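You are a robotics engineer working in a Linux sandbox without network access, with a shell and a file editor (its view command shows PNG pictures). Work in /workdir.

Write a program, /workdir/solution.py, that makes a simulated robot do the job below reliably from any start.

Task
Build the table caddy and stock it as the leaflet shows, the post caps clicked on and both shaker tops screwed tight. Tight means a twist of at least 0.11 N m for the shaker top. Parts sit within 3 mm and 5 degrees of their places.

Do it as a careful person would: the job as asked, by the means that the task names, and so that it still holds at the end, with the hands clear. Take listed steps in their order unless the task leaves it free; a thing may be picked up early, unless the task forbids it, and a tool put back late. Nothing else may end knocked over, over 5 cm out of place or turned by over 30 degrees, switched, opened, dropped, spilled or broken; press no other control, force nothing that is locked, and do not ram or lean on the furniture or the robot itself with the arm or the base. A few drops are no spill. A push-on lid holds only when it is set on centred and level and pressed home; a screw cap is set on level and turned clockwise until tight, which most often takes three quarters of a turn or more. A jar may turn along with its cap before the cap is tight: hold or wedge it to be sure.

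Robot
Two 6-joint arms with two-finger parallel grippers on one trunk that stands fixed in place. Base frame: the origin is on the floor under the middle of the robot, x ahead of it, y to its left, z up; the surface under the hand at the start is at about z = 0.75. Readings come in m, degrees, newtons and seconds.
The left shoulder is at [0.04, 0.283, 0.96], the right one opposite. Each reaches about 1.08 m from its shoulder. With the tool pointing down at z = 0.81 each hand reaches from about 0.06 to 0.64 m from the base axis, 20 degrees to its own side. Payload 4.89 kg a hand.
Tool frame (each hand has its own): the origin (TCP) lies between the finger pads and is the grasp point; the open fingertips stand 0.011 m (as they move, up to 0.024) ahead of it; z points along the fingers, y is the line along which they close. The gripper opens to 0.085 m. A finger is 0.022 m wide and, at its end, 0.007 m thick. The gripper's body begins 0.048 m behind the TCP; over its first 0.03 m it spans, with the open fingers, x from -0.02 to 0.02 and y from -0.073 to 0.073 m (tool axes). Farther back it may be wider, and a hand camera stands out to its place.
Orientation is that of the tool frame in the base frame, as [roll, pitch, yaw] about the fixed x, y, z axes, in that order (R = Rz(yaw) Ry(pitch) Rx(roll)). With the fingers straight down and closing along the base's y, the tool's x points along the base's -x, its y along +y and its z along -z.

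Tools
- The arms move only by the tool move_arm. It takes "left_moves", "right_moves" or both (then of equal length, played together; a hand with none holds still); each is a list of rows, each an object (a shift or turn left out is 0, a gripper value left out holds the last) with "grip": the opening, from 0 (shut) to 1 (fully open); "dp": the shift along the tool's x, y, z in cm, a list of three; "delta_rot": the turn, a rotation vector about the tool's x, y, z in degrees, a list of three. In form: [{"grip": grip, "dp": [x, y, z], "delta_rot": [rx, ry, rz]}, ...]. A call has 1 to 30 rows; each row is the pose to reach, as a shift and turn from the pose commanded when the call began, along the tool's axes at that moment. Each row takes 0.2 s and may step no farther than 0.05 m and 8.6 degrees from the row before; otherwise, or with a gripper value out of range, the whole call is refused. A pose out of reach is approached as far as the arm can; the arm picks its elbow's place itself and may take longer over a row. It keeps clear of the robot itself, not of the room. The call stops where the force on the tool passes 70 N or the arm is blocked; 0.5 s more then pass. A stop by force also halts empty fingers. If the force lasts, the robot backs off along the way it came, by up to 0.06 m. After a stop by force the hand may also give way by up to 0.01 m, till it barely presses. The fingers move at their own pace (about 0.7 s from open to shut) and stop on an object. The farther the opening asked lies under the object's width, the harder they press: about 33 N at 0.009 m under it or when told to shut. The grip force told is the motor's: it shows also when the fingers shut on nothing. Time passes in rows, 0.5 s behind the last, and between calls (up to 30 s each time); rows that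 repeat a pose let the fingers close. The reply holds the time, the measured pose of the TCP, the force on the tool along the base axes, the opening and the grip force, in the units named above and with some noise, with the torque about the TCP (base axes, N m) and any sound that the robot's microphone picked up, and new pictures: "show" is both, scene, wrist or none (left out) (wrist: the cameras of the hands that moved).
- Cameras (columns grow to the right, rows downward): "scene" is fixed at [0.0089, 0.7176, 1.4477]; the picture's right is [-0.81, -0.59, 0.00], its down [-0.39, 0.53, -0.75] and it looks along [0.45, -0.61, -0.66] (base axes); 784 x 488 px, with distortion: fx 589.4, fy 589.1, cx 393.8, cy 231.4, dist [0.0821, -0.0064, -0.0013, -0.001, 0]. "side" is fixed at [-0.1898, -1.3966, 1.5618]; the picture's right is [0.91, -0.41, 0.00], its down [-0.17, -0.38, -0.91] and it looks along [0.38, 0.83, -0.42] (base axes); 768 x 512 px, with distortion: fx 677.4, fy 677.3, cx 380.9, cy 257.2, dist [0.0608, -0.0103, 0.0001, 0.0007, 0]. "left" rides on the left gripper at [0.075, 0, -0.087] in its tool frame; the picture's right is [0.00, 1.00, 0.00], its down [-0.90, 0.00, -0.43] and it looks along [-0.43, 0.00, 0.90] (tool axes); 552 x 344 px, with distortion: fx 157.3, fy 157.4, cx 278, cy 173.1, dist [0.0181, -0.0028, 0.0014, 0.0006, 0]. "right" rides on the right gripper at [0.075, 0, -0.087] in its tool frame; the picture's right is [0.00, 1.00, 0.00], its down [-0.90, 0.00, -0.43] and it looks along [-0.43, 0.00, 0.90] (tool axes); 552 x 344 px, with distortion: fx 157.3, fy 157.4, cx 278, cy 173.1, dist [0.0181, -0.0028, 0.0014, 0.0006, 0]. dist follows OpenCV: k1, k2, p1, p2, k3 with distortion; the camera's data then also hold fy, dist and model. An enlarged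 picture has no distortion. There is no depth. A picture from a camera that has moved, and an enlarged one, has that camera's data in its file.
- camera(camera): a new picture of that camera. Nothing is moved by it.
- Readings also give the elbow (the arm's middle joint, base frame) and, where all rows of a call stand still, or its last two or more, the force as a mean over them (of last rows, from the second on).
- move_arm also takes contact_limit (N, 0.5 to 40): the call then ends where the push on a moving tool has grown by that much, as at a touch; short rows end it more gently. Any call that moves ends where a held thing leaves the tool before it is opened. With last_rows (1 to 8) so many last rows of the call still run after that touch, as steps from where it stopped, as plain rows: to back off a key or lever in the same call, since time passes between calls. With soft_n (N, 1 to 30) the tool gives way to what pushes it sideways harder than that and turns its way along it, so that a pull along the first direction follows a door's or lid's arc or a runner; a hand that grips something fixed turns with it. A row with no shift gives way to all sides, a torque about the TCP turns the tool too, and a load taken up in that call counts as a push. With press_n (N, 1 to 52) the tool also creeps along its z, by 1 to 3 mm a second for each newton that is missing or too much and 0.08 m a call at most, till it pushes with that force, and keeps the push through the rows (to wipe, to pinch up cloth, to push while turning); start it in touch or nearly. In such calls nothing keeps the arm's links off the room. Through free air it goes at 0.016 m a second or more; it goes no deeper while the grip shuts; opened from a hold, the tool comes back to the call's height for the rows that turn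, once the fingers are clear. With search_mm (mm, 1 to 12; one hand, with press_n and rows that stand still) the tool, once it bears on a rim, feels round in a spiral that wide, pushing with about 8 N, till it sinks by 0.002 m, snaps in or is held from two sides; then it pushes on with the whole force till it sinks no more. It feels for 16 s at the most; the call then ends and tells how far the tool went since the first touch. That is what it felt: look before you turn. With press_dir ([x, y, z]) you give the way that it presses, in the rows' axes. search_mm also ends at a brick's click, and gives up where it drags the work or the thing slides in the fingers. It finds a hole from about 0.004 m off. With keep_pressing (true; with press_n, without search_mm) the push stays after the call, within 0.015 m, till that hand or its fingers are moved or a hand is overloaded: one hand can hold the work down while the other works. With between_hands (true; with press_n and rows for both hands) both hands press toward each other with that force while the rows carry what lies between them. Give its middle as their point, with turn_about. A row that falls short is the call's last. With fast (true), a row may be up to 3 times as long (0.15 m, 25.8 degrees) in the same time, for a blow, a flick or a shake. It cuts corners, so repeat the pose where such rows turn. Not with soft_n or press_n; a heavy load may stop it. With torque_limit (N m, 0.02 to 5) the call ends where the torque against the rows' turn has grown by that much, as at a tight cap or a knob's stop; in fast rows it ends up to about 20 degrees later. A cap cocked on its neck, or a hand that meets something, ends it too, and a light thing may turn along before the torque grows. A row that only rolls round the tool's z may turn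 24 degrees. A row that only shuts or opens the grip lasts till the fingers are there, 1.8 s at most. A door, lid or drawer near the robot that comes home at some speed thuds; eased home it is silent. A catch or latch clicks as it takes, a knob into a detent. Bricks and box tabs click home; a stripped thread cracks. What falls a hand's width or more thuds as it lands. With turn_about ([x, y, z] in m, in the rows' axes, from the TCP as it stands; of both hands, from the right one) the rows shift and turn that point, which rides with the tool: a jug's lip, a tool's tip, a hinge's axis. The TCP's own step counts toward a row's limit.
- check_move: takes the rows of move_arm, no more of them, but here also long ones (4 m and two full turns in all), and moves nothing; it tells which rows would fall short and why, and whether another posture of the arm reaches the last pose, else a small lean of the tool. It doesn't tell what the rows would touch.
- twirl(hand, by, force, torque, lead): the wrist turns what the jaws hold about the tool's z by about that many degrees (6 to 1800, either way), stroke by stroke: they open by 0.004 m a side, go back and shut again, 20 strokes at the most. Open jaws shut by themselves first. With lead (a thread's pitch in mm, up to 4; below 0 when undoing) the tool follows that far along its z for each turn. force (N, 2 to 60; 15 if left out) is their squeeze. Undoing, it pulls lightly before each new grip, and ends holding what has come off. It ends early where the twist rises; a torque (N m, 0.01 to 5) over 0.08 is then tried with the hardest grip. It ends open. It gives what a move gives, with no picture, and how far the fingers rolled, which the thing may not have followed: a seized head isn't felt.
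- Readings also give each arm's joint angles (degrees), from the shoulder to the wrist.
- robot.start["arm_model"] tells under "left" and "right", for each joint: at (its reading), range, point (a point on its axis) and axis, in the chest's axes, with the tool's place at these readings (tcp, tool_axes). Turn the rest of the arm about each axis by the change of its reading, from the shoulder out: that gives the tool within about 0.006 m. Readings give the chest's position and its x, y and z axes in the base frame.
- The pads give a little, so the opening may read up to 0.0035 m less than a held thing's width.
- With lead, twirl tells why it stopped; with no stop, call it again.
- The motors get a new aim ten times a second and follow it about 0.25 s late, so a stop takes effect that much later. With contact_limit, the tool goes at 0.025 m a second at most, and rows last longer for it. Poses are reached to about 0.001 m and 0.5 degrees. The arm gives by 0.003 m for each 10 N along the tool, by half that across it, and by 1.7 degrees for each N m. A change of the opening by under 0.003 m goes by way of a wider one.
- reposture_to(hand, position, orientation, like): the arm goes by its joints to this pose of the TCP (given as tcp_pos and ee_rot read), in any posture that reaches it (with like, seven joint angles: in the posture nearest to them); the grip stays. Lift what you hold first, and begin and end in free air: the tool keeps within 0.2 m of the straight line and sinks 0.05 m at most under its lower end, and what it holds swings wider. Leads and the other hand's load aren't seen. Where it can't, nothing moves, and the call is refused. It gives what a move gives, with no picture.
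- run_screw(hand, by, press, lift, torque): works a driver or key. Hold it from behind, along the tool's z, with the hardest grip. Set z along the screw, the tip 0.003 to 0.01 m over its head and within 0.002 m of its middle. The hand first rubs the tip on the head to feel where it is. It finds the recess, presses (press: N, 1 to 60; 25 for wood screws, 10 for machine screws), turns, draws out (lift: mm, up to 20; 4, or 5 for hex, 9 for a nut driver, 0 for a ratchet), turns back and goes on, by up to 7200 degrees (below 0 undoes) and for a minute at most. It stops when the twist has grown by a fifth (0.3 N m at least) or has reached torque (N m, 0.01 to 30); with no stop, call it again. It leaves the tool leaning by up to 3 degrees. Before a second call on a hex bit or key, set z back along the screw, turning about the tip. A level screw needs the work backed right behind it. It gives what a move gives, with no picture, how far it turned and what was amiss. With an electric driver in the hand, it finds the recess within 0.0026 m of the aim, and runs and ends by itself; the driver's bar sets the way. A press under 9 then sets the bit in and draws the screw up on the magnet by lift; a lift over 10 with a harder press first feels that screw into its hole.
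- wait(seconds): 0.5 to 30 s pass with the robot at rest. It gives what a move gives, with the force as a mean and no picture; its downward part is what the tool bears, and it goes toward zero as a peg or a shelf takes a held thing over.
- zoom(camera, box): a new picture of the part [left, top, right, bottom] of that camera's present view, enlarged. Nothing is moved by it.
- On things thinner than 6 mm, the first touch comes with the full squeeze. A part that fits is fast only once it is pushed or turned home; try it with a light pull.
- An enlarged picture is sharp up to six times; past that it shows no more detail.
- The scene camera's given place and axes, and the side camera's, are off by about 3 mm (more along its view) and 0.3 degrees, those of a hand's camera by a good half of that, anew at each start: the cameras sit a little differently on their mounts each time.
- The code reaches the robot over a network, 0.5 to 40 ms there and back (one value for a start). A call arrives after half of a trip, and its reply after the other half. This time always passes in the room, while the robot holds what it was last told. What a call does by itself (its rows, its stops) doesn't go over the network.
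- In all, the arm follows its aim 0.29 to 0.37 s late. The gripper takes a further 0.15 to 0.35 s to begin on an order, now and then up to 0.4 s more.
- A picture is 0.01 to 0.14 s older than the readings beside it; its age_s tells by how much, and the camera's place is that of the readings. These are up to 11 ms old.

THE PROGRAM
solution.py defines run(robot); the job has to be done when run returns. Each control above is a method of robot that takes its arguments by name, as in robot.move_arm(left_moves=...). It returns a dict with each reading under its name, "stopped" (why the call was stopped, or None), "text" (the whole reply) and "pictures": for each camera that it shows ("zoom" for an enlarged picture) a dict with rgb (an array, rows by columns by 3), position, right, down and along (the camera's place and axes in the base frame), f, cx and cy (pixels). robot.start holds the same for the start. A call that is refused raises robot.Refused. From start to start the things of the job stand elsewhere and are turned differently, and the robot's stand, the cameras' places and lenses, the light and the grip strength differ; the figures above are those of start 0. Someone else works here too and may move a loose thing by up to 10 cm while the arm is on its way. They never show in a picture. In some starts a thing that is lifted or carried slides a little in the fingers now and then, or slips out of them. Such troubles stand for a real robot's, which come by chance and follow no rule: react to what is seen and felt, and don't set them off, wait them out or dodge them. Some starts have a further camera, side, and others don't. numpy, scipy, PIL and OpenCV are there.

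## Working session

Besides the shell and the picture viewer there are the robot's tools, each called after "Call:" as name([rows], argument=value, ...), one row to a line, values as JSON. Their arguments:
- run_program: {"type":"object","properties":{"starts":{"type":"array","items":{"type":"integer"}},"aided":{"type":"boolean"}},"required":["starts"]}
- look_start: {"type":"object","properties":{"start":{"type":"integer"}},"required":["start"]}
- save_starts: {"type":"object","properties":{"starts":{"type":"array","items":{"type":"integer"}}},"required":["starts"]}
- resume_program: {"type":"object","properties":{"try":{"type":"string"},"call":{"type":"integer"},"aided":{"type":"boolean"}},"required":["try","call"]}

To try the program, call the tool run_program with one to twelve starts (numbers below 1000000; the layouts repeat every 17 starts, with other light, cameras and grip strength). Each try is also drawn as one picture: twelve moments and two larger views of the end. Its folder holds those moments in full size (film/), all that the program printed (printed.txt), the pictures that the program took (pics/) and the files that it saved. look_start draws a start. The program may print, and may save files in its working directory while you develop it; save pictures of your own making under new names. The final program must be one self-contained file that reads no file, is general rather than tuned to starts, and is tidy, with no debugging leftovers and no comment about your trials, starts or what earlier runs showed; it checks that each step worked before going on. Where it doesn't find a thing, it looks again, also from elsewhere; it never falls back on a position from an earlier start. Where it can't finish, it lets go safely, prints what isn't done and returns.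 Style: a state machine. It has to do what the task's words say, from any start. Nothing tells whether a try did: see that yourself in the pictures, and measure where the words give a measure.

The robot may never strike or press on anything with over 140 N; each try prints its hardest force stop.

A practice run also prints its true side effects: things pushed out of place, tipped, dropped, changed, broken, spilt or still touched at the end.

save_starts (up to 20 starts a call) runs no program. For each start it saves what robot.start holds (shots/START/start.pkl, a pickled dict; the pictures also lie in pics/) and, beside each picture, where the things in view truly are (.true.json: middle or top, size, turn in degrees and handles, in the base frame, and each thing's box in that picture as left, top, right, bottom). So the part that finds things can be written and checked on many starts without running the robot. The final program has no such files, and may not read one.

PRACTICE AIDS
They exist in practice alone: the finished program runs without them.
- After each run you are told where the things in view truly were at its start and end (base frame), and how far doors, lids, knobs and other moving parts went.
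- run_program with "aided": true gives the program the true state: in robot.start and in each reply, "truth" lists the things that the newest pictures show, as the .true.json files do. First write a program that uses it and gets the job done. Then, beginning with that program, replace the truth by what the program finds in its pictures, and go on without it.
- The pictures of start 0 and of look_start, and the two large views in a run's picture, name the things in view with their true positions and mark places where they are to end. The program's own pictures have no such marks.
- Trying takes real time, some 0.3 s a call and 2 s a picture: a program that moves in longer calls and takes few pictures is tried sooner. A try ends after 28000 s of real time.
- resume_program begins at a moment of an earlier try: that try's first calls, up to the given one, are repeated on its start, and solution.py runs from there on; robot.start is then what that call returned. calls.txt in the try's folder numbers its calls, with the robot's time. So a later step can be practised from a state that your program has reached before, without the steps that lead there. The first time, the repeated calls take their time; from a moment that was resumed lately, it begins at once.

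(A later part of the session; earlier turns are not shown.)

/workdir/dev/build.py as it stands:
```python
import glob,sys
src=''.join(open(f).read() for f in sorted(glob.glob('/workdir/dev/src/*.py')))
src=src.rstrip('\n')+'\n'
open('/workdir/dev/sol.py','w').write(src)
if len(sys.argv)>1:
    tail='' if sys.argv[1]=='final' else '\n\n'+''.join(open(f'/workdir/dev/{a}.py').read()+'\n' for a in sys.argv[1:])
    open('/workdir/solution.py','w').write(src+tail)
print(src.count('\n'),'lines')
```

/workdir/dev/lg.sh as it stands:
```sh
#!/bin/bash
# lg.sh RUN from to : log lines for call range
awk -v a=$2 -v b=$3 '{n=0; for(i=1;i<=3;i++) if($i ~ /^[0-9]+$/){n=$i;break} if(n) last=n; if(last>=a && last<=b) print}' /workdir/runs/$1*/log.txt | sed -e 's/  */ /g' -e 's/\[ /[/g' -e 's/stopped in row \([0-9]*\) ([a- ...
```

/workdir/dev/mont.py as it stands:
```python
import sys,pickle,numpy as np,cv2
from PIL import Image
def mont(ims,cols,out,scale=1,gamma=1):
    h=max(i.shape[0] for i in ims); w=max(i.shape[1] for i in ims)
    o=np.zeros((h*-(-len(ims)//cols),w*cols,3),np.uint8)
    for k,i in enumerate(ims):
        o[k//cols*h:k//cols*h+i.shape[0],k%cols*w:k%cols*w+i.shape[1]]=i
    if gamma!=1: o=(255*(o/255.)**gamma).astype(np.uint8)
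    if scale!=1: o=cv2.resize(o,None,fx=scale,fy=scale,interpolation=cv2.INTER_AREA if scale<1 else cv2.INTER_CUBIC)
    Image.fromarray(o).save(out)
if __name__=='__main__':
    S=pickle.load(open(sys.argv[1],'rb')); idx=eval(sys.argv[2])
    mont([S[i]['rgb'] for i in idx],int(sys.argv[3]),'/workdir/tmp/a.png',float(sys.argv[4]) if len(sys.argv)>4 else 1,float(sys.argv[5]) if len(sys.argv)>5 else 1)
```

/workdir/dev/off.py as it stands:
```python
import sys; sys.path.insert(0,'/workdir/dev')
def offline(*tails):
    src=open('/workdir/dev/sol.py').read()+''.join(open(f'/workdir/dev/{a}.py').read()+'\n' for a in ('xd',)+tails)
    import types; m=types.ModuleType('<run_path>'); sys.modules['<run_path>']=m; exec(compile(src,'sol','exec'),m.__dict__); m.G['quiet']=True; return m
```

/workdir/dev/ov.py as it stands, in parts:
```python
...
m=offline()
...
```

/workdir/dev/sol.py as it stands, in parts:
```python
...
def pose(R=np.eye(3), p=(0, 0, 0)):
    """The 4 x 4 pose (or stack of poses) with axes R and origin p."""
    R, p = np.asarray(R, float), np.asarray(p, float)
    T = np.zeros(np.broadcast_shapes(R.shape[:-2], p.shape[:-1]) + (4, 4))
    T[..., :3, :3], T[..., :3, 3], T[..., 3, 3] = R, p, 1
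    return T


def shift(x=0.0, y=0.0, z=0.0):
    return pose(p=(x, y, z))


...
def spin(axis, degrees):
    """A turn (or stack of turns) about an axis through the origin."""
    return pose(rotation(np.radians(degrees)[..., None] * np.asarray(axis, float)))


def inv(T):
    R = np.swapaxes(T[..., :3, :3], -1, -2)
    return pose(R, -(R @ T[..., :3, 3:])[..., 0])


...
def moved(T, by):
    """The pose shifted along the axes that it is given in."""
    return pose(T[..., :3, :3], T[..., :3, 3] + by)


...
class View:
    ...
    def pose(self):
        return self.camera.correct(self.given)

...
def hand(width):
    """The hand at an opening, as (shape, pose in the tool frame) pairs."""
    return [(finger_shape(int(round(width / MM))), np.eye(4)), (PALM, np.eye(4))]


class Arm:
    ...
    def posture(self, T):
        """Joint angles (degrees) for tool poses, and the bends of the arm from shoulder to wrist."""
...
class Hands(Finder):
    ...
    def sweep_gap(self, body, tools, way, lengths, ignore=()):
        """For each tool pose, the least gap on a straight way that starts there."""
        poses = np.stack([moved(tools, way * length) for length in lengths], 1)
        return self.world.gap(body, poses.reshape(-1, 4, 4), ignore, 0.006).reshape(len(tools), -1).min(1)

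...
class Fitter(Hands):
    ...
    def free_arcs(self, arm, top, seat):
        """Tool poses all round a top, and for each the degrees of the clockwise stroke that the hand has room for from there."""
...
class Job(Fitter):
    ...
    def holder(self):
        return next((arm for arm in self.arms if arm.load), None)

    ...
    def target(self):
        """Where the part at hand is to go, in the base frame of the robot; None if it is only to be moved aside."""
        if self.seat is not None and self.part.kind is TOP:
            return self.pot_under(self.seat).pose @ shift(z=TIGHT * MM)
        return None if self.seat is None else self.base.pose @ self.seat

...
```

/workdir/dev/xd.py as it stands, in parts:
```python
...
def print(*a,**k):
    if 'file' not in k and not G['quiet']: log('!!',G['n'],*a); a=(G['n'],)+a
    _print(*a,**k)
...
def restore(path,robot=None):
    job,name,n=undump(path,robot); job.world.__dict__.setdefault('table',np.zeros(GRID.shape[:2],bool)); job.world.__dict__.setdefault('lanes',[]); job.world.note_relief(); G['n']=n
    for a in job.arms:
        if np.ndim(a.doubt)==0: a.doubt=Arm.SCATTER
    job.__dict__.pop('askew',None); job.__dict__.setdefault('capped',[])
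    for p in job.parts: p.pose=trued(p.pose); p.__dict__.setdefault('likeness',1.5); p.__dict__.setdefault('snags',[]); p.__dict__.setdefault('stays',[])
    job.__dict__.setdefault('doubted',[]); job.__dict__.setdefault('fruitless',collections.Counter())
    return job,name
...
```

```bash
cd /workdir && cat dev/src/75_hands.py
```

```text
# ------------------------------------------------------------ taking and setting

MEETINGS = pose(Rotation.random(4000, 0).as_matrix(), RANDOM.uniform((0.36, -0.15, 1.02), (0.52, 0.15, 1.14), (4000, 3)))


def hands_gap(poses, giving, taking):
    """For each pose of a taking hand in the frame of a giving one, their least gap as one comes and the other goes."""
    gaps = np.full(len(poses), 0.006)
    for back in np.arange(0, 0.07, 0.015):
        for mine, theirs, between in [(giving, taking + 0.014 * (back > 0), poses @ shift(z=-back)), (giving + 0.01, taking, shift(z=back) @ poses)]:
            for (first, _), (second, _) in itertools.product(hand(mine), hand(theirs)):
                gaps = np.minimum(gaps, first.gap(second, between, 0.006))
    return gaps


class Hands(Finder):
    """Taking hold of parts and setting them down."""

    def sweep_gap(self, body, tools, way, lengths, ignore=()):
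        """For each tool pose, the least gap on a straight way that starts there."""
        poses = np.stack([moved(tools, way * length) for length in lengths], 1)
        return self.world.gap(body, poses.reshape(-1, 4, 4), ignore, 0.006).reshape(len(tools), -1).min(1)

    def stand_off(self, body, T, way, margin, ignore=(), least=0.0):
        """The first pose on a straight way from T where the body has the margin all round."""
        poses = moved(T, way * np.arange(least, 0.24, 0.006)[:, None])
        return poses[np.argmax(np.append(self.world.gap(body, poses[:-1], ignore, margin) >= margin, True))]

    def takings(self, arm, part, grasp):
        """The ways, as plans, in which the arm can take the part with this grasp."""
        tools = part.pose @ turns(part.kind) @ grasp.tool
        for snag in part.snags:
            tools = tools[(norm((tools - snag)[:, :3, 3]) > 0.016) | (np.abs(tools[:, :3, 1] @ snag[:3, 1]) < 0.94)]
        tools = tools[np.min([arm.slack(T) for T in (tools, tools @ shift(z=-0.08), moved(tools, 0.08 * Z))], 0) > 2]
        if len(tools):
            tools = tools[self.sweep_gap(hand(grasp.width), tools, Z, (0, 0.02, 0.045), [part]) > 0.8 * MM]
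        if len(tools):
            other = self.world.other(arm).parking
            tools = tools[np.min([self.world.elbow_room(arm, hand(OPEN), T, other) for T in (tools, tools @ shift(z=-0.08))], 0) > 0.02]
        plans = []
        for play in (0.014, 0.007):
            if len(tools) and not plans:
                gaps = self.sweep_gap(hand(grasp.width + play), tools, -tools[:, :3, 2], np.arange(0, 0.1, 0.012))
                costs = 0.05 * self.effort(arm, tools) + 0.006 / np.maximum(gaps, MM)
                plans = [Plan(cost, arm, grasp, tool, grasp.width + play) for cost, tool, gap in zip(costs, tools, gaps) if gap > 1.5 * MM]
        return plans

    def headroom(self, seat):
        """The rise that takes a part from its seat clear of the caddy."""
        return Z * (max(part.hull[:, 2].max() for part in self.parts if part is self.base or part.seat is not None) + 0.03 - seat[2, 3])

    def settings(self, arm, part, grasp, seat):
        """The tool poses, and their costs, with which the arm can set the part on its seat with this grasp."""
        tools = seat @ turns(part.kind) @ grasp.poise @ grasp.tool
        tools = tools[(np.minimum(arm.slack(tools), arm.slack(moved(tools, self.headroom(seat)))) > 2) & (tilt(tools) > 150 * (part.kind is CAP))]
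        if len(tools):
            tools = tools[self.world.elbow_room(arm, hand(OPEN), tools, self.world.other(arm).parking) > 0.02]
        if not len(tools):
            return tools, np.zeros(0)
        gaps = self.sweep_gap(hand(grasp.width + 0.004), tools, Z, np.arange(0, 0.1, 0.016), [part])
        costs = 0.006 / np.maximum(gaps, MM) + 6 / np.minimum(arm.slack(tools), 20)
        return tools[gaps > 0.6 * MM], costs[gaps > 0.6 * MM]

    def setting(self, arm, seat, inertia=0.1):
        """The tool pose with which the arm sets its load, as it sits in the fingers, on a seat; None if there is none.

        A pose will do that leaves the load a short drop.  With more inertia, one near the present pose is preferred."""
        options = []
        for drop in (0, 2, 4):
            tools, costs = self.settings(arm, arm.load, arm.load.grasp, moved(seat, drop * MM * Z))
            if len(tools):
                options += zip(costs + 4 * drop + inertia * self.effort(arm, tools), moved(tools, -drop * MM * Z))
        return min(options, key=lambda option: option[0], default=(None, None))[1]

    def plan(self, part, seat):
        """The best way to take a part so that it can be set on its seat; None if there is none."""
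        plans = []
        for (rank, grasp), (order, arm) in itertools.product(enumerate(SETTING_GRASPS[part.kind]), enumerate(self.handiest(part.middle))):
            handicap = 1.5 * (rank // 2) + 2 * order
            if not plans or handicap + 2.3 < min(plan.cost for plan in plans):
                costs = self.settings(arm, part, grasp, seat)[1]
                plans += [plan._replace(cost=plan.cost + costs.min() + handicap) for plan in self.takings(arm, part, grasp)] if len(costs) else []
        return min(plans, key=lambda plan: plan.cost, default=None)

    def detour(self, part, seat=None):
        """A way to take a part so as to set it down more upright, to hand it over, or at least to lay it where there is more room."""
        plans = [plan for grasp in any_grasps(part.kind) if (part.pose @ turns(part.kind) @ grasp.tool)[:, 2, 2].min() < -0.6
                 for arm in self.arms for plan in self.takings(arm, part, grasp) if tilt(plan.tool) > 125]
        best = {}
        for plan in sorted(plans, key=lambda plan: plan.cost + 0.05 * (180 - tilt(plan.tool)) + 100 * norm(plan.tool[:3, 3] - part.middle)):
            best.setdefault((plan.arm, id(plan.grasp)), plan)
        for way in self.ways_on(part, seat):
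            for plan in best.values():
                if way(plan.arm, plan.grasp) is not None:
                    return plan
        return None

    def ways_on(self, part, seat):
        """What may be done, best first, with a part that cannot go straight to its seat: each a function of the arm and its grasp."""
        lying = level(part.kind.shape, part.pose)
        yield self.resting(part, np.eye(4), seat)
        if tilt(lying) > 135:
            yield self.resting(part, spin(X, 90), seat)
            yield self.resting(part, spin(X, 90))
        if seat is not None and part.kind not in LIDS:
            yield lambda arm, grasp: self.meeting(arm, part, grasp, seat)
        if tilt(lying) > 45 and seat is not None:
            yield self.resting(part, lying, seat)
        yield self.resting(part, lying)

    def resting(self, part, attitude, seat=None):
        """A function that gives, for an arm and its grasp, the tool pose that sets the part on a free spot in this attitude, or None.

        With a seat, the spot is one from which the part can be taken on with ease."""
        shape, spots = part.kind.shape, [] if part.kind in BOARDS else self.world.free_spots(part)
        rest = pose(attitude[:3, :3]) @ shift(*-shape.middle)
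        rests = spin(Z, np.arange(0, 360, 30)) @ moved(rest, -apply(rest, shape.hull)[:, 2].min() * Z)
        handy = functools.cache(lambda k, j: seat is None or self.could_take(part, moved(rests[j], spots[k]), seat))

        def way(arm, grasp):
            tools = rests @ max(turns(part.kind) @ grasp.tool, key=lambda T: tilt(rest @ T).round())
            body = hand(grasp.width + 0.008)
            drop = max(2.5 * MM - apply(tools[0], body[0][0].hull)[:, 2].min(), 0)
            for k, spot in enumerate(spots if tilt(tools[0]) > 120 and drop < 8 * MM else []):
                there = moved(tools, spot + drop * Z)
                usable = np.min([arm.slack(T) for T in (there, there @ shift(z=-0.08), moved(there, 0.1 * Z))], 0) > 8
                if usable.any():
                    usable[usable] = ((self.sweep_gap(body, there[usable], Z, (0, 0.03, 0.06), [part]) > 1.5 * MM)
                                      & (self.world.elbow_room(arm, hand(OPEN), there[usable], self.world.other(arm).parking) > 0.02))
                for j in sorted(np.flatnonzero(usable), key=self.effort(arm, there).__getitem__)[:4]:
                    if handy(k, j):
                        return there[j]
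            return None

        return way

    def blocker(self, part, seat):
        """The loose part that stands most in the hand's way to this one; None if moving those about would not help."""
        others = [other for other in self.loose(*KIT) if other is not part and other.gap(part, 0.15) < 0.15]
        self.parts[:] = [other for other in self.parts if other not in others]
        plan = others and self.approach(part, seat)
        self.parts += others
        if not plan:
            return None
        way = plan.tool @ pose(p=np.outer(np.arange(0, -0.1, -0.02), Z))
        points = np.vstack([apply(plan.tool, shape.probes) for shape, _ in hand(plan.opening)])
        self.world.lanes.append(points[points[:, 2] < plan.tool[2, 3] + 0.13])
        return min(others, key=lambda other: min(other.kind.shape.gap(shape, inv(other.pose) @ way, 0.1).min() for shape, _ in hand(plan.opening)))

    def approach(self, part, seat):
        """A way to take a part, straight to its seat if it has one and that can be done; None if there is none.

        A pot that leans steeply has something at its shoulder, and is rather taken by its middle."""
        steep = part.kind in POTS and tilt(part.pose) > 25
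        ways = [self.detour] if seat is None else [self.detour, self.plan] if steep else [self.plan, self.detour]
        return next(filter(None, (way(part, seat) for way in ways)), None)

    def could_take(self, part, T, seat):
        """Whether the part, if it were at a pose, could be taken with ease to its seat, or be righted by a quarter turn."""
        actual, part.pose = part.pose, T
        if tilt(T) > 45:
            grasps = [grasp for grasp in any_grasps(part.kind) if 220 < tilt(grasp.tool) + tilt(T) < 250]
            able = any(self.takings(arm, part, grasp) for grasp in grasps for arm in self.arms)
        else:
            able = (plan := self.plan(part, seat)) is not None and plan.cost < 12
        part.pose = actual
        return able

    def meeting(self, giver, part, grasp, seat):
        """For a handover: the giver's tool pose, and the taker's plan with its tool pose in the part's frame; None if there is none."""
        taker, back, standing = self.world.other(giver), shift(z=-0.08), self.resting(part, np.eye(4))
        poses = MEETINGS @ shift(*-part.kind.shape.middle)
        poses = poses[(tilt(poses) < (30 if part.kind in POTS else 180))
                      & (np.minimum(giver.slack(poses @ grasp.tool), giver.slack(poses @ grasp.tool @ back)) > 10)]
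        for onward in SETTING_GRASPS[part.kind]:
            if not len(self.settings(taker, part, onward, seat)[0]) and standing(taker, onward) is None:
                continue
            tools = (part.kind.flips[:, None] @ turns(part.kind) @ onward.tool).reshape(-1, 4, 4)
            gaps = hands_gap(inv(grasp.tool) @ tools, grasp.width, onward.width)
            for tool in tools[np.argsort(-gaps)][:min(6, np.sum(gaps > 2 * MM))]:
                slack = np.minimum(taker.slack(poses @ tool), taker.slack(poses @ tool @ back))
                usable = poses[slack > 10]
                for T in usable[np.argsort(self.effort(giver, usable @ grasp.tool) + self.effort(taker, usable @ tool))][:12]:
                    if (self.world.gap(hand(OPEN), T @ np.stack([grasp.tool, tool, tool @ back]), [part]).min() > 0.029
                            and self.world.elbow_room(giver, hand(OPEN), (T @ grasp.tool)[None], taker.parking)[0] > 0.029
                            and self.world.elbow_room(taker, hand(onward.width), (T @ tool @ back)[None], T @ grasp.tool)[0] > 0.029):
                        return T @ grasp.tool, Plan(0, taker, onward, tool, onward.width + 0.014)
        return None

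    def seize(self, plan, part):
        """Bring the open hand over the part, make sure that it is still there, and close the fingers on it."""
        arm, tool, name = plan.arm, plan.tool, part.kind.name
        self.travel(arm, self.stand_off(hand(plan.opening), tool, -tool[:3, 2], 0.014, least=0.07), plan.opening, rest=2)
        if not self.still_there(arm, part, at(tool, 0.012 * Z)):
            raise Trouble(f"the {name} is not where it was")
        if arm.ease(tool, 4) > 2.5 * MM:
            part.snags += [tool] * (part.kind in KIT)
            raise Trouble(f"the hand met something on its way to the {name}")
        arm.settle(tool)
        if abs(arm.grip(0) - plan.grasp.width) > 2.5 * MM:
            raise Trouble(f"the fingers did not close on the {name}")
        middle = at(inv(plan.grasp.tool), part.kind.shape.middle)
        offset = (at(inv(arm.tcp) @ tool, middle) - middle) * (1, 0, 1)
        arm.load, part.grasp = part, plan.grasp._replace(tool=plan.grasp.tool @ shift(*-offset))
        part.pose = arm.tcp @ part.held

    def withdraw(self, arm):
        """Draw the hand out till it has room all round: upwards, or back along its fingers if that is freer."""
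        body, ways = arm.body(), [Z] if arm.load else [Z, -arm.aim[:3, 2]]
        way = max(ways, key=lambda way: self.sweep_gap(body, arm.aim[None], way, np.arange(0.006, 0.08, 0.012), [arm.load])[0])
        arm.follow(self.stand_off(body, arm.aim, way, 0.015, [arm.load]), step=0.012)

    def lift(self, arm):
        """Raise the load.  Near the table's front edge it is drawn inwards as it rises, as far as there is room."""
        short = GRID[self.world.table][:, 0].min() + 0.1 - arm.load.middle[0]
        if short > 0:
            path = moved(arm.aim, 0.01 * Z + np.outer(np.arange(0, short, 0.005), X + 0.3 * Z))
            free = (self.world.gap(arm.body(), path, [arm.load]) > 0.006) & (arm.slack(path) > 2)
            if count := np.argmin(np.append(free, False)):
                arm.follow(path[:count], step=0.012, rest=0)
        self.withdraw(arm)

    def hover(self, arm, tool):
        """Bring the load straight above where the tool pose would set it."""
        self.travel(arm, self.stand_off(arm.body(), tool, Z, 0.024, [arm.load]), rest=2)

    def lower(self, arm, tool, limit=3, play=4.5 * MM):
        """Lower the load till it stands, at most some play above the tool pose."""
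        if arm.ease(moved(tool, -2.5 * MM * Z), limit) > play + 2.5 * MM:
            raise Trouble(f"the {arm.load.kind.name} does not go down to its place")

    def release(self, arm):
        part, arm.load = arm.load, None
        arm.grip(arm.width + 0.005)
        return part

    def put_down(self, arm, tool):
        self.hover(arm, tool)
        self.lower(arm, tool, play=0.01)
        part = self.release(arm)
        self.withdraw(arm)
        part.stays.append(part.middle)
        part.sure = False

    def hand_over(self, giver, tool, plan):
        part = giver.load
        self.travel(giver, tool, rest=2)
        labelled = part.pose
        self.refit_load(giver, self.watch(part))
        now = min(part.pose @ part.kind.flips, key=lambda T: angle_between(T, labelled))
        self.seize(plan._replace(tool=now @ plan.tool), part)
        giver.load = None
        giver.grip(giver.width + 0.01)
        giver.follow(giver.aim @ shift(z=-0.08), step=0.012)
        self.park(giver)
```

```bash
cd /workdir && bash dev/lg.sh 055_start170 835 866 230; echo; bash dev/lg.sh 054_start162 688 702 230; sed -n 118,225p dev/src/50_arm.py
```

```text
 835 1309.7 r 12 True [455.2 45.7 947.3] err [-0.3 0.1 -0.7] [0.5 0.1 0.1] F=[-0.5 -0.6 -0.1] M=[0.02 0.02 0.04] w=35.0 
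== 835 fit 1310s real 1697 cpu 113 shaker top
 836 1312.5 l 10 True [615.9 344.5 1136. ] err [1. 0.5 -0.9] [0.3 0. 0.2] F=[0.8 -0.3 0.1] M=[0.01 0. 0.03] w=38.7 
 > 838 match_caddy BASE sup 0.48 n 1793 d=(0.3 0.2 0.0) r=(-0.0 -0.0 -0.1) (480.3 130.4 749.9) yaw -89.6 tilt 0.0 
 > 840 refit_load TOP sup 0.47 n 195 d=(-1.3 -0.2 0.8) r=(0.1 0.5 -0.0) (454.3 47.5 918.7) yaw -67.0 tilt 1.0 
 > 842 examine PEPPER sup 0.43 n 220 d=(-1.0 -0.2 0.6) r=(0.1 0.0 0.4) (455.2 46.8 768.4) yaw -89.1 tilt 0.2 
 843 1315.0 r 2 True [455.2 45.9 947.4] err [-0.7 0.4 -0.4] [0.2 0.1 0.1] F=[-0.6 0.3 -0.7] M=[-0.03 0.02 0.02] w=35.0 
 844 1319.1 r 17 contact=4 True [456.6 45.2 881.6] err [0.7 -0.3 1. ] [0.2 0.1 0.1] F=[-0.2 -0.5 -0.9] M=[0.01 0. 0. ] w=35.0 
 845 1319.9 r 1 True [456. 45.8 879.9] err [0.1 0.3 0.4] [0.2 0.1 0.1] F=[1. -0.1 -0.2] M=[-0.01 0.01 -0.04] w=35.0 
 846 1320.8 r 1 True [455.2 45.3 878.9] err [-0.7 -0.2 0.5] [0.2 0.1 0.1] F=[0.3 0.2 0.2] M=[0.02 0. -0.03] w=35.0 
 847 1322.1 r 3 True [455.8 46. 878.1] err [-0.1 0.5 0.8] [-0. -0.3 0.1] F=[-0.8 -0.5 0.2] M=[-0.01 -0.01 -0.03] w=35.0 
 848 1324.1 r 8 contact=3 False [456.5 45.2 867.9] err [0.6 -0.3 4.6] [-0. -0.3 0.1] F=[-0.4 -0.6 0.3] M=[0.02 0.03 0.02] w=35.0 STOP7 touch
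 849 1326.4 r 8 torque_=0.2 True [456.6 45.1 867.6] err [0.1 -0.1 -0.3] [0. 0.4 -0.2] F=[-0.7 -0.3 2.7] M=[-0.07 0. 0.04] w=35.0 
== 849 screw 1326s real 1725 cpu 115 shaker top
 850 1327.6 r 3 True [454.9 42. 867.6] err [-0.8 0.2 -0.3] [0.1 0.3 -0.3] F=[0.2 0.4 0.4] M=[0.01 0.01 -0.02] w=35.0 
 852 1332.3 r 13 w42 True [455.4 41.5 867.6] err [-0.3 -0.3 -0.3] [-0.2 0.2 -0.1] F=[0.2 1.1 -0.5] M=[0.01 0. -0.01] w=41.6 
 853 1333.4 r 2 True [454.1 43.5 863.8] err [-0. 0.1 -0.4] [-0.3 0.3 -0. ] F=[0. -0.2 -0.2] M=[-0.02 0. -0.02] w=41.6 
 854 1334.9 r 1 w0 exc [454.1 43.5 864. ] err [-0. 0.1 -0.2] [-0.3 0.2 -0. ] F=[0. 0.2 0.4] M=[0. 0.02 0.01] w=28.0 
!! 854 Trouble: the shaker top slipped out of the fingers.
== 854 recover 1335s real 1742 cpu 115 shaker top
 855 1336.2 l 1 w45 True [615.8 344.6 1136.1] err [0.6 0.5 -0.5] [0.3 -0. 0.1] F=[-0.5 -0.4 -0.8] M=[0. 0.03 0.02] w=44.7 
 856 1337.3 l 2 True [615.8 344.6 1136.1] err [0.6 0.5 -0.5] [0.3 -0. 0.1] F=[-0.4 -0.8 0. ] M=[-0.02 0.01 0.01] w=44.7 
 857 1339.0 r 1 w34 True [454.2 43.5 864. ] err [0.1 0.1 -0.2] [-0.3 0.3 -0. ] F=[0. -0.3 -0.2] M=[0.01 0. 0.01] w=34.1 
 858 1341.9 r 11 True [454. 42.6 978.4] err [-0.1 -0.9 0.2] [-0.3 0.2 -0. ] F=[0.3 -0.6 -0.3] M=[0.01 0. 0. ] w=34.1 
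== 858 choose 1342s real 1752 cpu 115 shaker top
== 858 resume 1342s real 1752 cpu 115 shaker top
 859 1343.7 l 5 True [684.6 283.2 1063.6] err [0.4 1.3 -0.5] [0.2 -0.1 0.1] F=[-0.6 0.6 0.5] M=[0.01 0.04 0.05] w=44.7 
 862 1346.3 l 9 True [415. 338.7 1064.1] err [1.2 0.4 -0. ] [0.4 0.1 0. ] F=[0.2 0.8 -0.4] M=[-0.01 0.01 0.01] w=44.7 
 > 864 match_caddy BASE sup 0.54 n 2346 d=(-0.2 -30.7 -0.2) r=(-0.0 -0.0 -12.8) (449.6 130.4 749.7) yaw -102.4 tilt 0.0 
!! 864 Trouble: the caddy is not where it was.
== 864 recover 1346s real 1760 cpu 116 shaker top
 865 1348.5 l 1 w51 True [415. 338.6 1064.1] err [1. 0.2 -0.1] [0.3 0.1 0. ] F=[-0.1 -0.1 0.1] M=[-0.03 -0.02 0.01] w=50.5 
 866 1349.7 l 2 True [415. 338.6 1064.1] err [1. 0.2 -0.1] [0.3 0.1 0. ] F=[0.4 0.2 0.8] M=[0.01 -0.02 -0.02] w=50.5 

 > 688 examine PEPPER sup 0.75 n 140 d=(-0.4 -1.2 1.2) r=(-0.1 -0.0 -2.0) (419.4 40.8 769.1) yaw -90.8 tilt 0.1 
 689 1251.0 l 2 True [419.3 39.2 947. ] err [0.1 -1.6 -0.7] [0. -0.2 0.2] F=[0.3 -0.7 0. ] M=[0. -0.02 -0.03] w=34.1 
 690 1255.2 l 17 contact=4 True [419.2 40.5 882.8] err [-0. -0.3 0.7] [0. -0.2 0.2] F=[0.1 0.4 0.4] M=[-0.01 0.02 0.01] w=34.1 
 691 1256.2 l 1 True [419.3 40.5 881.7] err [0.1 -0.3 0.7] [-0. -0.1 0.2] F=[0. 0.2 0. ] M=[-0.02 0. 0. ] w=34.1 
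 692 1257.2 l 1 True [417.9 40.3 879.3] err [-1.3 -0.5 -0.6] [0. -0.2 0.2] F=[-0.2 -0.4 0.1] M=[0.03 -0.03 -0.02] w=34.1 
 693 1258.6 l 3 True [418.7 39.6 878.7] err [-0.5 -1.2 -0.1] [0.2 0.3 -0.3] F=[-0.7 -0.3 -0.6] M=[-0.02 0. -0.04] w=34.1 
 694 1260.7 l 7 contact=3 False [419.6 40.4 868.6] err [0.4 -0.4 3.8] [0.2 0.3 -0.3] F=[0. 0.4 0.6] M=[-0.01 0.02 -0.02] w=34.1 STOP7 touch
 695 1263.1 l 8 torque_=0.2 True [419.6 41.2 868.2] err [0. 0.8 -0.4] [-0.4 -0.1 0.4] F=[-1. -1.2 2.9] M=[-0.05 0.03 0.01] w=34.1 
== 695 screw 1263s real 2286 cpu 144 shaker top
 696 1264.4 l 3 True [419.5 38.8 868. ] err [-0.1 1.2 -0.6] [-0.2 -0.1 0.4] F=[0.3 -0.3 0.8] M=[-0.01 -0.02 0. ] w=34.1 
 698 1269.2 l 13 w42 True [418.1 38.3 868.1] err [-1.5 0.7 -0.5] [0.1 -0.2 0.4] F=[0.5 -0.1 0.2] M=[-0.01 -0.01 -0.02] w=42.2 
 699 1270.3 l 2 True [418.1 38.4 864.8] err [-1.3 0.4 -0.1] [-0. -0.3 0.1] F=[0.4 -0.7 -0.4] M=[0. 0.01 0. ] w=42.2 
 700 1272.3 l 1 w0 exc [418.2 38.4 865. ] err [-1.2 0.4 0.1] [-0. -0.3 0.1] F=[0.4 -0.1 0.5] M=[0.03 0. 0.01] w=27.9 
!! 700 Trouble: the shaker top slipped out of the fingers.
== 700 recover 1272s real 2298 cpu 144 shaker top
 701 1273.7 l 1 w34 True [418.2 38.4 865. ] err [-1.2 0.4 0.1] [-0. -0.3 0.1] F=[-0.7 0.5 0.4] M=[-0.02 0.01 0.01] w=33.9 
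 702 1276.7 l 11 True [419.4 40.5 979.1] err [-0. 2.5 0.2] [-0. -0.3 0.1] F=[0.4 -0.7 0.4] M=[0. -0.01 0.06] w=33.9 
        chain, marks = self.posture(T)[1], np.r_[np.linspace(0, 1, 7), 1.5, np.linspace(2, 3, 7), 3.5, 4, 4.5, 5]
        first = np.minimum(marks.astype(int), 4)
        return chain[..., first, :] + (marks - first)[:, None] * (chain[..., first + 1, :] - chain[..., first, :])

    def body(self, width=None):
        """The hand and what it holds, as (shape, pose in the tool frame) pairs."""
        return hand(self.width if width is None else width) + ([(self.load.kind.shape, self.load.held)] if self.load else [])

    def arc(self, A, B):
        """Poses along the straight line from A to B, turning the way that the wrist allows."""
        ends = self.posture(np.stack([A, B]))[0][:, 5]
        tip = swing(A[:3, 2], B[:3, 2])
        count = 1 + int(max(norm(B[:3, 3] - A[:3, 3]) / 0.015, abs(ends[1] - ends[0]) / 4, norm(tip) / 0.05))
        share = np.arange(1, count + 1)[:, None] / count
        path = pose(rotation(share * tip) @ A[:3, :3], A[:3, 3] + share * (B[:3, 3] - A[:3, 3]))
        roll = ends[0] + share[:, 0] * (ends[1] - ends[0])
        return path @ spin(Z, self.side * (self.posture(path)[0][:, 5] - roll))

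    def _rows(self, path, step):
        """The poses of a path, respaced to rows of at most step metres and 8 degrees."""
        path = np.concatenate([[self.aim], path])
        cost = np.maximum(norm(np.diff(path[:, :3, 3], axis=0)) / step, angle_between(path[:-1], path[1:]) / 8)
        marks = np.concatenate([[0], np.cumsum(cost + 1e-9)])
        places = np.interp(np.linspace(0, marks[-1], 1 + math.ceil(marks[-1]))[1:], marks, np.arange(len(path)))
        starts = np.minimum(places.astype(int), len(path) - 2)
        return [blend(path[k], path[k + 1], place - k) for k, place in zip(starts, places)]

    def row(self, T):
        local = inv(self.aim) @ T
        return {"dp": list(local[:3, 3] * 100), "delta_rot": list(np.degrees(turn_between(np.eye(4), local)))}

    def play(self, poses, width=None, **options):
        """One row for each pose.  Tells whether the move ran to its end."""
        while poses:
            count = max(1, np.argmax(np.append(angle_between(self.aim, np.array(poses[:30])) > 170, True)))
            part, poses, before = poses[:count], poses[count:], self.aim
            rows = [self.row(T) for T in part]
            if width is not None:
                rows[0]["grip"] = float(np.clip(width / OPEN, 0, 1))
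            reply = self.link.call("move_arm", **{self.name + "_moves": rows}, **options)
            self.aim = trued(part[-1])
            pressing = "press_n" in options
            short = not pressing and (norm((self.tcp - self.aim)[:3, 3]) > 0.012 or angle_between(self.tcp, self.aim) > 4)
            if reply["stopped"] or pressing or short:
                self.aim, self.doubt = self.tcp, self.SCATTER
            elif norm((self.aim - before)[:3, 3]) > 0.015 and norm(self.force) < 4:
                self._track((self.aim - before)[:3, 3])
            if self.load:
                self.load.pose = self.tcp @ self.load.held
                if self.width < self.load.grasp.width - 4 * MM:
                    raise Trouble(f"the {self.drop().kind.name} slipped out of the fingers")
            if reply["stopped"] or short:
                return False
        return True

    def _track(self, way):
        """Rows count from the commanded pose, which no reading gives: a Kalman filter follows it by where the tool arrives."""
        carry = np.eye(6)
        carry[:3, 3:] = np.cross(way, np.eye(3))
        doubt = carry @ self.doubt @ carry.T + 0.01 * self.SCATTER
        gain = doubt @ np.linalg.inv(doubt + self.SCATTER)
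        error = gain @ np.r_[(self.tcp - self.aim)[:3, 3], turn_between(self.aim, self.tcp)]
        self.aim, self.doubt = moved(turned(self.aim, error[3:], self.aim[:3, 3]), error[:3]), doubt - gain @ doubt

    def follow(self, *legs, width=None, step=0.045, rest=1, **options):
        """Move along the legs (poses, or stacks of poses), with a short pause between them."""
        poses, start = [], self.aim
        for leg in legs:
            poses += poses[-1:] + self._rows(np.reshape(leg, (-1, 4, 4)), step)
            self.aim = poses[-1]
        self.aim = start
        return self.play(poses + poses[-1:] * rest, width, **options)

    def ease(self, goal, limit, step=0.004):
        """Move straight to a pose, stopping at a touch.  Gives the distance by which that fell short."""
        return 0.0 if self.follow(goal, step=step, rest=0, contact_limit=limit) else norm((self.tcp - goal)[:3, 3])

    def inch(self, T, rows=3):
        """A small step, with a steady reading at its end.  The joints stick, so the next step makes up for part of the miss."""
        self.play([T] * rows)
        self.aim, self.doubt = blend(self.aim, self.tcp, 0.45), self.SCATTER

    def settle(self, T):
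        """Make up for what the last move missed a pose by."""
        for _ in range(4):
            if norm((self.tcp - T)[:3, 3]) > 1.1 * MM:
                self.inch(T, 1)

    def sink_to(self, goal):
        """Come down to a pose slowly and exactly.  Tells whether the way was free."""
        if self.ease(moved(goal, 3.3 * MM * Z), 4):
            return False
        for above, rows in ((2.2, 1), (1.1, 1), (0, 3)):
            self.inch(moved(goal, above * MM * Z), rows)
        return True

    def grip(self, width):
        self.play([self.aim], width)
        return self.width

    def drop(self):
        """Note that the hand no longer holds its load."""
        part, self.load = self.load, None
        part.sure = False
        return part


class Link:
```

```bash
cd /workdir && cat dev/ov.py | head -40; ls runs/055_start170/ck | grep -i "screw\|resume"; cat > tmp/roll.py <<'EOF'
import sys,glob,os; sys.path.insert(0,'dev')
import ov; from ov import *; m=ov.m
import numpy as np
for ck in sorted(glob.glob('runs/05[45]_start*/ck/*screw*')):
    try:
        job=restore(ck)
    except Exception as e:
        print(ck,'ERR',e); continue
    arm=job.holder(); seat=job.target()
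    x,y,z=(m.inv(job.base.pose)@seat)[:3,3]
    middle=job.base.pose@m.shift(*np.sign((x,y))*m.POCKET,z)
    aim=m.moved(arm.aim,(middle-seat)[:3,3])
    tools,arcs=job.free_arcs(arm,arm.load,middle)
    start=tools[arcs.argmax()]
    roll=arm.side*(arm.posture(aim)[0][5]-arm.posture(start)[0][5])
    path=aim@m.spin(m.Z,np.linspace(0,roll,40))
    g=job.sweep_gap(m.hand(0.042),path,m.Z,(0,),[arm.load])
    rolls=arm.side*(arm.posture(aim)[0][5]-arm.posture(tools)[0][:,5])
    heads=[(int(rolls[k]),arcs[k]) for k in range(48) if arcs[k]>=0 and arcs[k-1]<0]
    print(ck.split('/')[1],os.path.basename(ck)[:4],arm.name,'roll %.0f arc %.0f least gap %.1f mm'%(roll,arcs.max(),g.min()*1000),heads,flush=True)
EOF
python3 dev/build.py >/dev/null; timeout 200 python3 tmp/roll.py
```

```text
import sys,glob; sys.path.insert(0,'/workdir/dev')
from off import offline
from mont import *
import cv2
m=offline()
def draw(v,shape,T,others,col=(0,255,0),img=None):
    img=v.rgb.copy() if img is None else img
    e=v.edges(shape,T,3,others)
    if e:
        for p in v.project(e.points): cv2.circle(img,tuple(int(round(x*16)) for x in p),20,col,-1,cv2.LINE_AA,4)
    return img
def load(pat): return [(f,m.undump(f)) for f in sorted(glob.glob('/workdir/runs/'+pat))]
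if __name__=='__main__':
    out=[]
    for pat in sys.argv[1].split(','):
      for f,(name,a,k,r) in load(pat):
        sh=a[0].shape if name=='identify' else a[0]; oth=a[3] if name=='identify' else a[4]
        for v in a[2]:
            e=v.edges(sh,r.pose,3,oth)
            if e and (len(sys.argv)<5 or np.abs(v.project(m.at(r.pose,sh.middle))-v.size/2).max()<120): out.append(draw(v,sh,r.pose,oth))
    print(len(out)); mont(out,int(sys.argv[2]),'/workdir/tmp/a.png',float(sys.argv[3]),0.8)
0789_screw_1197.7.pkl
0849_screw_1326.4.pkl
0858_resume_1341.9.pkl
0889_resume_1376.6.pkl
0905_screw_1400.0.pkl
runs/054_start156/ck/0707_screw_1199.6.pkl ERR name 'restore' is not defined
runs/054_start156/ck/0753_screw_1316.8.pkl ERR name 'restore' is not defined
runs/054_start157/ck/0689_screw_1220.5.pkl ERR name 'restore' is not defined
runs/054_start157/ck/0737_screw_1352.8.pkl ERR name 'restore' is not defined
runs/054_start159/ck/0673_screw_1237.4.pkl ERR name 'restore' is not defined
runs/054_start159/ck/0731_screw_1368.2.pkl ERR name 'restore' is not defined
runs/054_start160/ck/0662_screw_1203.7.pkl ERR name 'restore' is not defined
runs/054_start160/ck/0715_screw_1334.1.pkl ERR name 'restore' is not defined
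runs/054_start161/ck/0653_screw_1152.0.pkl ERR name 'restore' is not defined
runs/054_start161/ck/0699_screw_1269.7.pkl ERR name 'restore' is not defined
runs/054_start162/ck/0640_screw_1126.3.pkl ERR name 'restore' is not defined
runs/054_start162/ck/0695_screw_1263.1.pkl ERR name 'restore' is not defined
runs/054_start162/ck/0748_screw_1336.8.pkl ERR name 'restore' is not defined
runs/054_start164/ck/0651_screw_1166.1.pkl ERR name 'restore' is not defined
runs/054_start164/ck/0721_screw_1328.2.pkl ERR name 'restore' is not defined
runs/055_start165/ck/0670_screw_1074.3.pkl ERR name 'restore' is not defined
runs/055_start165/ck/0728_screw_1195.4.pkl ERR name 'restore' is not defined
runs/055_start166/ck/0705_screw_1083.5.pkl ERR name 'restore' is not defined
runs/055_start166/ck/0752_screw_1193.8.pkl ERR name 'restore' is not defined
runs/055_start167/ck/0643_screw_976.1.pkl ERR name 'restore' is not defined
runs/055_start167/ck/0700_screw_1095.8.pkl ERR name 'restore' is not defined
runs/055_start168/ck/0651_screw_958.8.pkl ERR name 'restore' is not defined
runs/055_start168/ck/0696_screw_1060.7.pkl ERR name 'restore' is not defined
runs/055_start170/ck/0789_screw_1197.7.pkl ERR name 'restore' is not defined
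runs/055_start170/ck/0849_screw_1326.4.pkl ERR name 'restore' is not defined
runs/055_start170/ck/0905_screw_1400.0.pkl ERR name 'restore' is not defined
runs/055_start171/ck/0712_screw_1088.7.pkl ERR name 'restore' is not defined
runs/055_start171/ck/0773_screw_1213.0.pkl ERR name 'restore' is not defined
runs/055_start172/ck/0626_screw_966.0.pkl ERR name 'restore' is not defined
runs/055_start172/ck/0672_screw_1072.8.pkl ERR name 'restore' is not defined
runs/055_start173/ck/0710_screw_1120.0.pkl ERR name 'restore' is not defined
runs/055_start173/ck/0758_screw_1241.6.pkl ERR name 'restore' is not defined
runs/055_start175/ck/0643_screw_1027.7.pkl ERR name 'restore' is not defined
runs/055_start175/ck/0691_screw_1147.0.pkl ERR name 'restore' is not defined
runs/055_start180/ck/0648_screw_1011.9.pkl ERR name 'restore' is not defined
runs/055_start180/ck/0708_screw_1144.3.pkl ERR name 'restore' is not defined
```

```bash
cd /workdir && cat dev/cont.py; cat dev/xd.py; cat dev/resume.txt
```

```text
import os,sys,pickle,time,types,traceback; sys.path.insert(0,'/workdir/dev')
import numpy as np
from off import offline
m=offline(); globals().update({k:v for k,v in m.__dict__.items() if not k.startswith('__') and k!='print'})
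VERB=len(sys.argv)>2
m.log=(lambda *a:print(*a) if a[0]!='   ' and a[0]!=' >' else None) if VERB else (lambda *a:None)
import dv
class Fake:
    def __init__(s):
        s.start=pickle.load(open('/workdir/shots/0/start.pkl','rb')); s.r={k:v for k,v in s.start.items() if k not in('pictures',)}; s.job=None; s.zooms=0; s.on={}
    def move_arm(s,left_moves=None,right_moves=None,**o):
        n='left' if left_moves else 'right'; rows=left_moves or right_moves; a=getattr(s.job,n); T0=a.tcp; prev=T0
        assert len(rows)<=30
        for r in rows:
            T=T0@pose(rotation(np.radians(r['delta_rot'])),np.array(r['dp'])/100)
            assert norm((T-prev)[:3,3])<=.05 and (angle_between(T,prev)<8.6 or (angle_between(T,prev)<24 and T[:3,2]@prev[:3,2]>.9999)),(rel(prev,T)); prev=T
            if a.slack(T)<-.5: print('   SLACK',n,a.slack(T),desc(T))
            if 'grip' in r: s.r[n+'_gripper_width']=r['grip']*.085 or s.on.get(n,0)
        s.r[n+'_tcp_pos']=T[:3,3]; s.r[n+'_ee_rot']=Rotation.from_matrix(T[:3,:3]).as_euler('xyz',degrees=True)
        s.r['clock']+=.5+.2*len(rows); return {**s.r,'stopped':None,'text':'heard: snap' if o.get('contact_limit',0)>20 else ''}
def zoom(self,arm,box): self.link.robot.zooms+=1; return types.SimpleNamespace(eye=at(arm.tcp,CAMERA[:3,3]))
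m.Body.zoom=zoom
m.fit=lambda sh,T,*a,**k:Fit(T,.8,99,0); m.best_fit=lambda sh,T,*a,**k:Fit(T[0],.8,99,0); m.identify=m.fit; m.colouring=lambda *a:1; m.breed=lambda k,P,*a,**kw:(1,P[0])
_s=m.Hands.seize
def seize(self,plan,part):
    self.link.robot.on[plan.arm.name]=plan.grasp.width; S.append('%s:%s%.0f'%(part.kind.name.split()[-2:][0][:4],plan.arm.name[0],plan.cost)); _s(self,plan,part)
m.Hands.seize=seize
m.Fitter.set_on_neck=lambda self,arm,tool:arm.follow(moved(tool,5*MM*Z))
_st=m.Fitter.stroke
def stroke(self,arm,d,*a):
    S.append('arc%.0f'%d); _st(self,arm,d,*a); return True
m.Fitter.stroke=stroke
_pd=m.Hands.put_down
def put_down(self,arm,tool):
    p=arm.load; _pd(self,arm,tool); p.pose=level(p.kind.shape,moved(p.pose,-.001*Z)); S.append('->(%.0f %.0f)'%tuple(p.middle[:2]*1e3))
m.Hands.put_down=put_down
_g=m.Body.go_to_see
def gts(self,*a):
    r=_g(self,*a)
    if r is None: S.append('NOVIEW-'+sys._getframe(1).f_code.co_name)
    return r
m.Body.go_to_see=gts
import glob
m.print=lambda *a:S.append('['+str(a[0]).replace('Trouble: ','')[:60]+']')
for ck in sys.argv[1].split(','):
    S=[]; t0=time.time(); R=Fake(); job,name=restore(glob.glob('/workdir/runs/'+ck+'*')[0],R); R.job=job; R.r=dict(job.link.readings)
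    for a in job.arms:
        if a.load: R.on[a.name]=a.load.grasp.width
    for p in job.parts: p.snags=[]
    job.survey=lambda:getattr(job,name)
    ch=job.choose; n0=sum(p.seat is not None for p in job.parts)
    job.choose=lambda:None if sum(p.seat is not None for p in job.parts)>n0 else ch()
    job.report=lambda:0
    job.run(); print(ck,' '.join(S),'%.0f cpu'%(time.time()-t0),flush=True)
import pickle, time, glob, io, os, sys, gzip, traceback
np.set_printoptions(precision=2,suppress=True,linewidth=200)
def desc(T): return '(%.1f %.1f %.1f) yaw %.1f tilt %.1f'%(*(T[:3,3]*1000),heading(T),tilt(T))
def upright(x,y,z,yaw): return shift(x,y,z)@spin(Z,yaw)
def rel(A,B):
    D=inv(A)@B; return 'd=(%.1f %.1f %.1f) r=(%.1f %.1f %.1f)'%(*(D[:3,3]*1e3),*np.degrees(turn_between(np.eye(4),D)))
def fm(a): return 'F=%s M=%s w=%.1f'%(a.force,a.moment,a.width*1e3)
def said(L): return ' | '.join(s for s in L.readings['text'].split('\n') if not s.startswith(('left_','right_','clock','chest','left joints','right joints')))[:300]
G={'n':0,'t0':time.time(),'link':None,'quiet':False}
def log(*a):
    if G['quiet']: return print(*a)
    with open('log.txt','a') as f: print(*a,file=f)
_print=print
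def print(*a,**k):
    if 'file' not in k and not G['quiet']: log('!!',G['n'],*a); a=(G['n'],)+a
    _print(*a,**k)
_call=Link.call
def call(self,name,**k):
    G['n']+=1; G['link']=self; r=_call(self,name,**k)
    for s in r['text'].splitlines():
        if s.startswith('heard'): log('!! sound',G['n'],s)
    return r
Link.call=call
STATIC={k:v for k,v in globals().items() if isinstance(v,(Kind,Shape))}
STATIC.update({k+'.shape':v.shape for k,v in list(STATIC.items()) if isinstance(v,Kind)})
STATIC.update({'seat%d_%d'%(i,j):s for i,st in enumerate(STEPS) for j,(k,s) in enumerate(st)})
CLASSES={k:v for k,v in globals().items() if isinstance(v,type) and v.__module__==Kind.__module__}
def dump(path,obj,extra={}):
    ids={id(v):k for k,v in {**STATIC,**CLASSES}.items()}; ids.update(extra)
    class P(pickle.Pickler):
        def persistent_id(self,o):
            if isinstance(o,Shape) and id(o) not in ids: return next((('finger',w) for w in FING if FING[w] is o),None)
            return ids.get(id(o))
    os.makedirs(os.path.dirname(path),exist_ok=True)
    with gzip.open(path,'wb',1) as f: P(f).dump(obj)
FING={}
_fs=finger_shape
def finger_shape(w): FING[w]=_fs(w); return FING[w]
def undump(path,robot=None):
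    G['dir']=os.path.dirname(os.path.dirname(path))
    class U(pickle.Unpickler):
        def persistent_load(self,k): return finger_shape(k[1]) if isinstance(k,tuple) else {'robot':robot,'none':None,**STATIC,**CLASSES}[k]
    return U(gzip.open(path,'rb')).load()
_vi=View.__init__
def vi(self,*a,**k): _vi(self,*a,**k); self.n=G['n']-G.get('n0',0)*0
View.__init__=vi
View.__getstate__=lambda self:{k:v for k,v in self.__dict__.items() if k not in('rgb','tone','hues','grain','_maps')}
PICS={}
def picfile(v):
    import json
    if G['dir'] not in PICS:
        fs=glob.glob(G['dir']+'/pics/*zoom.json'); js=[json.load(open(f)) for f in fs]
        PICS[G['dir']]=(fs,np.array([[*np.array(j['position'])*1e3,j['f'],j['cx'],j['cy'],int(os.path.basename(f).split('_')[0])*1e-3] for j,f in zip(js,fs)]))
    fs,K=PICS[G['dir']]; v.file=fs[np.abs(K-[*v.given[:3,3]*1e3,v.focal,*v.centre,v.n*1e-3]).sum(1).argmin()][:-4]+'png'; return v.file
def vs(self,d):
    from PIL import Image
    self.__dict__.update(d); self._maps={}; self.rgb=np.array(Image.open(picfile(self)).convert('RGB'))
    self.tone=cv2.GaussianBlur(np.sqrt(self.rgb.astype(np.float32)+8),(0,0),0.8)
View.__setstate__=vs
_play=Arm.play
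def play(self,poses,width=None,**o):
    want=poses[-1]; L=self.link; ok='exc'
    try: ok=_play(self,poses,width,**o); return ok
    finally: log('   ',G['n'],'%.1f'%L.readings['clock'],self.name[0],len(poses),'' if width is None else 'w%.0f'%(width*1e3),' '.join('%s=%.3g'%(k[:7],v) for k,v in o.items()),ok,(self.tcp[:3,3]*1e3).round(1),'err',((self.tcp-want)[:3,3]*1e3).round(1),np.degrees(turn_between(want,self.tcp)).round(1),fm(self),said(L)[:140])
Arm.play=play
def kname(sh): return ([k for k,v in STATIC.items() if v is sh or isinstance(v,Shape) and v.core.shape==sh.core.shape and np.allclose(v.core,sh.core)]+['BASE.shape'])[0][:-6] if not any(v is sh for v in STATIC.values()) else [k for k,v in STATIC.items() if v is sh][0][:-6]
Shape.__getstate__=lambda self:{k:v for k,v in self.__dict__.items() if k not in('_samples','probes')}
def recorded(name):
    f=globals()[name]
    def g(*a,**k):
        r=f(*a,**k); who=sys._getframe(1).f_code.co_name
        if who in('study','still_there','match_caddy','resume','refit_load','examine','turn_back','calibrate'):
            sh=a[0].shape if isinstance(a[0],Kind) else a[0]; T=a[1][0] if np.ndim(a[1])==3 else a[1]; G['k']=G.get('k',0)+1
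            log(' >',G['n'],who,kname(sh),'sup %.2f n %d'%(r.support,r.count),rel(T,r.pose),desc(r.pose),'col %.2f'%colouring(a[0],r.pose,a[2]) if name=='identify' else '')
            if not G['quiet']: dump('./rec/%04d_%s_%s_%d.pkl'%(G['n'],who,kname(sh),G['k']),(name,a,k,r))
        return r
    globals()[name]=g
for name in('fit','best_fit','identify'): recorded(name)
_detect=detect
def detect(kind,*a,**k):
    r=_detect(kind,*a,**k); log(' > detect',kind.name,' '.join('%.2f(%.0f %.0f t%.0f)'%(s,*at(T,kind.shape.middle)[:2]*1e3,tilt(T)) for s,T in r[:6]))
    if not G['quiet']: G['k']=G.get('k',0)+1; dump('./rec/%04d_detect_%s_%d.pkl'%(G['n'],kname(kind.shape),G['k']),('detect',(kind,a[0],a[1].astype(np.float16),*a[2:]),{},r))
    return r
def staged(name):
    f=getattr(Job,name)
    def g(self):
        L=self.link; log('==',G['n'],name,'%.0fs'%L.readings['clock'],'real %.0f cpu %.0f'%(time.time()-G['t0'],time.process_time()),self.part.kind.name if self.part else '')
        if G['n'] and not G['quiet']:
            L.readings.pop('pictures',None); L.readings.pop('truth',None)
            dump('./ck/%04d_%s_%.1f.pkl'%(G['n'],name,L.readings['clock']),(self,name,G['n']),{id(L.robot):'robot',id(self.world.room):'none',id(self.world.clutter):'none'})
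        return f(self)
    setattr(Job,name,g)
for name in 'survey relocate count choose take carry regrasp fit screw resume inspect adjust recover doubt stop'.split(): staged(name)
_seize=Hands.seize
def seize(self,plan,part):
    log(' > seize',part.kind.name,plan.arm.name,'cost %.1f open %.0f'%(plan.cost,plan.opening*1e3),'tool',desc(plan.tool),'grasp',desc(plan.grasp.tool)); return _seize(self,plan,part)
Hands.seize=seize
def restore(path,robot=None):
    job,name,n=undump(path,robot); job.world.__dict__.setdefault('table',np.zeros(GRID.shape[:2],bool)); job.world.__dict__.setdefault('lanes',[]); job.world.note_relief(); G['n']=n
    for a in job.arms:
        if np.ndim(a.doubt)==0: a.doubt=Arm.SCATTER
    job.__dict__.pop('askew',None); job.__dict__.setdefault('capped',[])
    for p in job.parts: p.pose=trued(p.pose); p.__dict__.setdefault('likeness',1.5); p.__dict__.setdefault('snags',[]); p.__dict__.setdefault('stays',[])
    job.__dict__.setdefault('doubted',[]); job.__dict__.setdefault('fruitless',collections.Counter())
    return job,name
def run(robot):
    if robot.start['clock']>1:
        want=open('/workdir/dev/resume.txt').read().split()
        path=min((f for w in want for f in glob.glob('/workdir/runs/%s*/ck/%04d_%s_*.pkl'%(w.split(':')[0],int(w.split(':')[1]),w.split(':')[2]))),key=lambda f:abs(float(f.split('_')[-1][:-4])-robot.start['clock']))
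        job,name=restore(path,robot); _print('resume',path)
        def first():
            del job.survey; return getattr(job,name)
        job.survey=first; job.MOST_SECONDS=robot.start['clock']+500
    else: job=Job(robot)
    try: job.run()
    finally:
        b=job.base.pose
        log('END %.0fs real %.0f cpu %.0f'%(job.link.readings['clock'],time.time()-G['t0'],time.process_time()),'base',desc(b))
        for p in job.parts:
            if p.seat is not None: log('  final',p.kind.name,rel(b@p.seat,p.pose))
049_start115:713:take 049_start118:726:take
```

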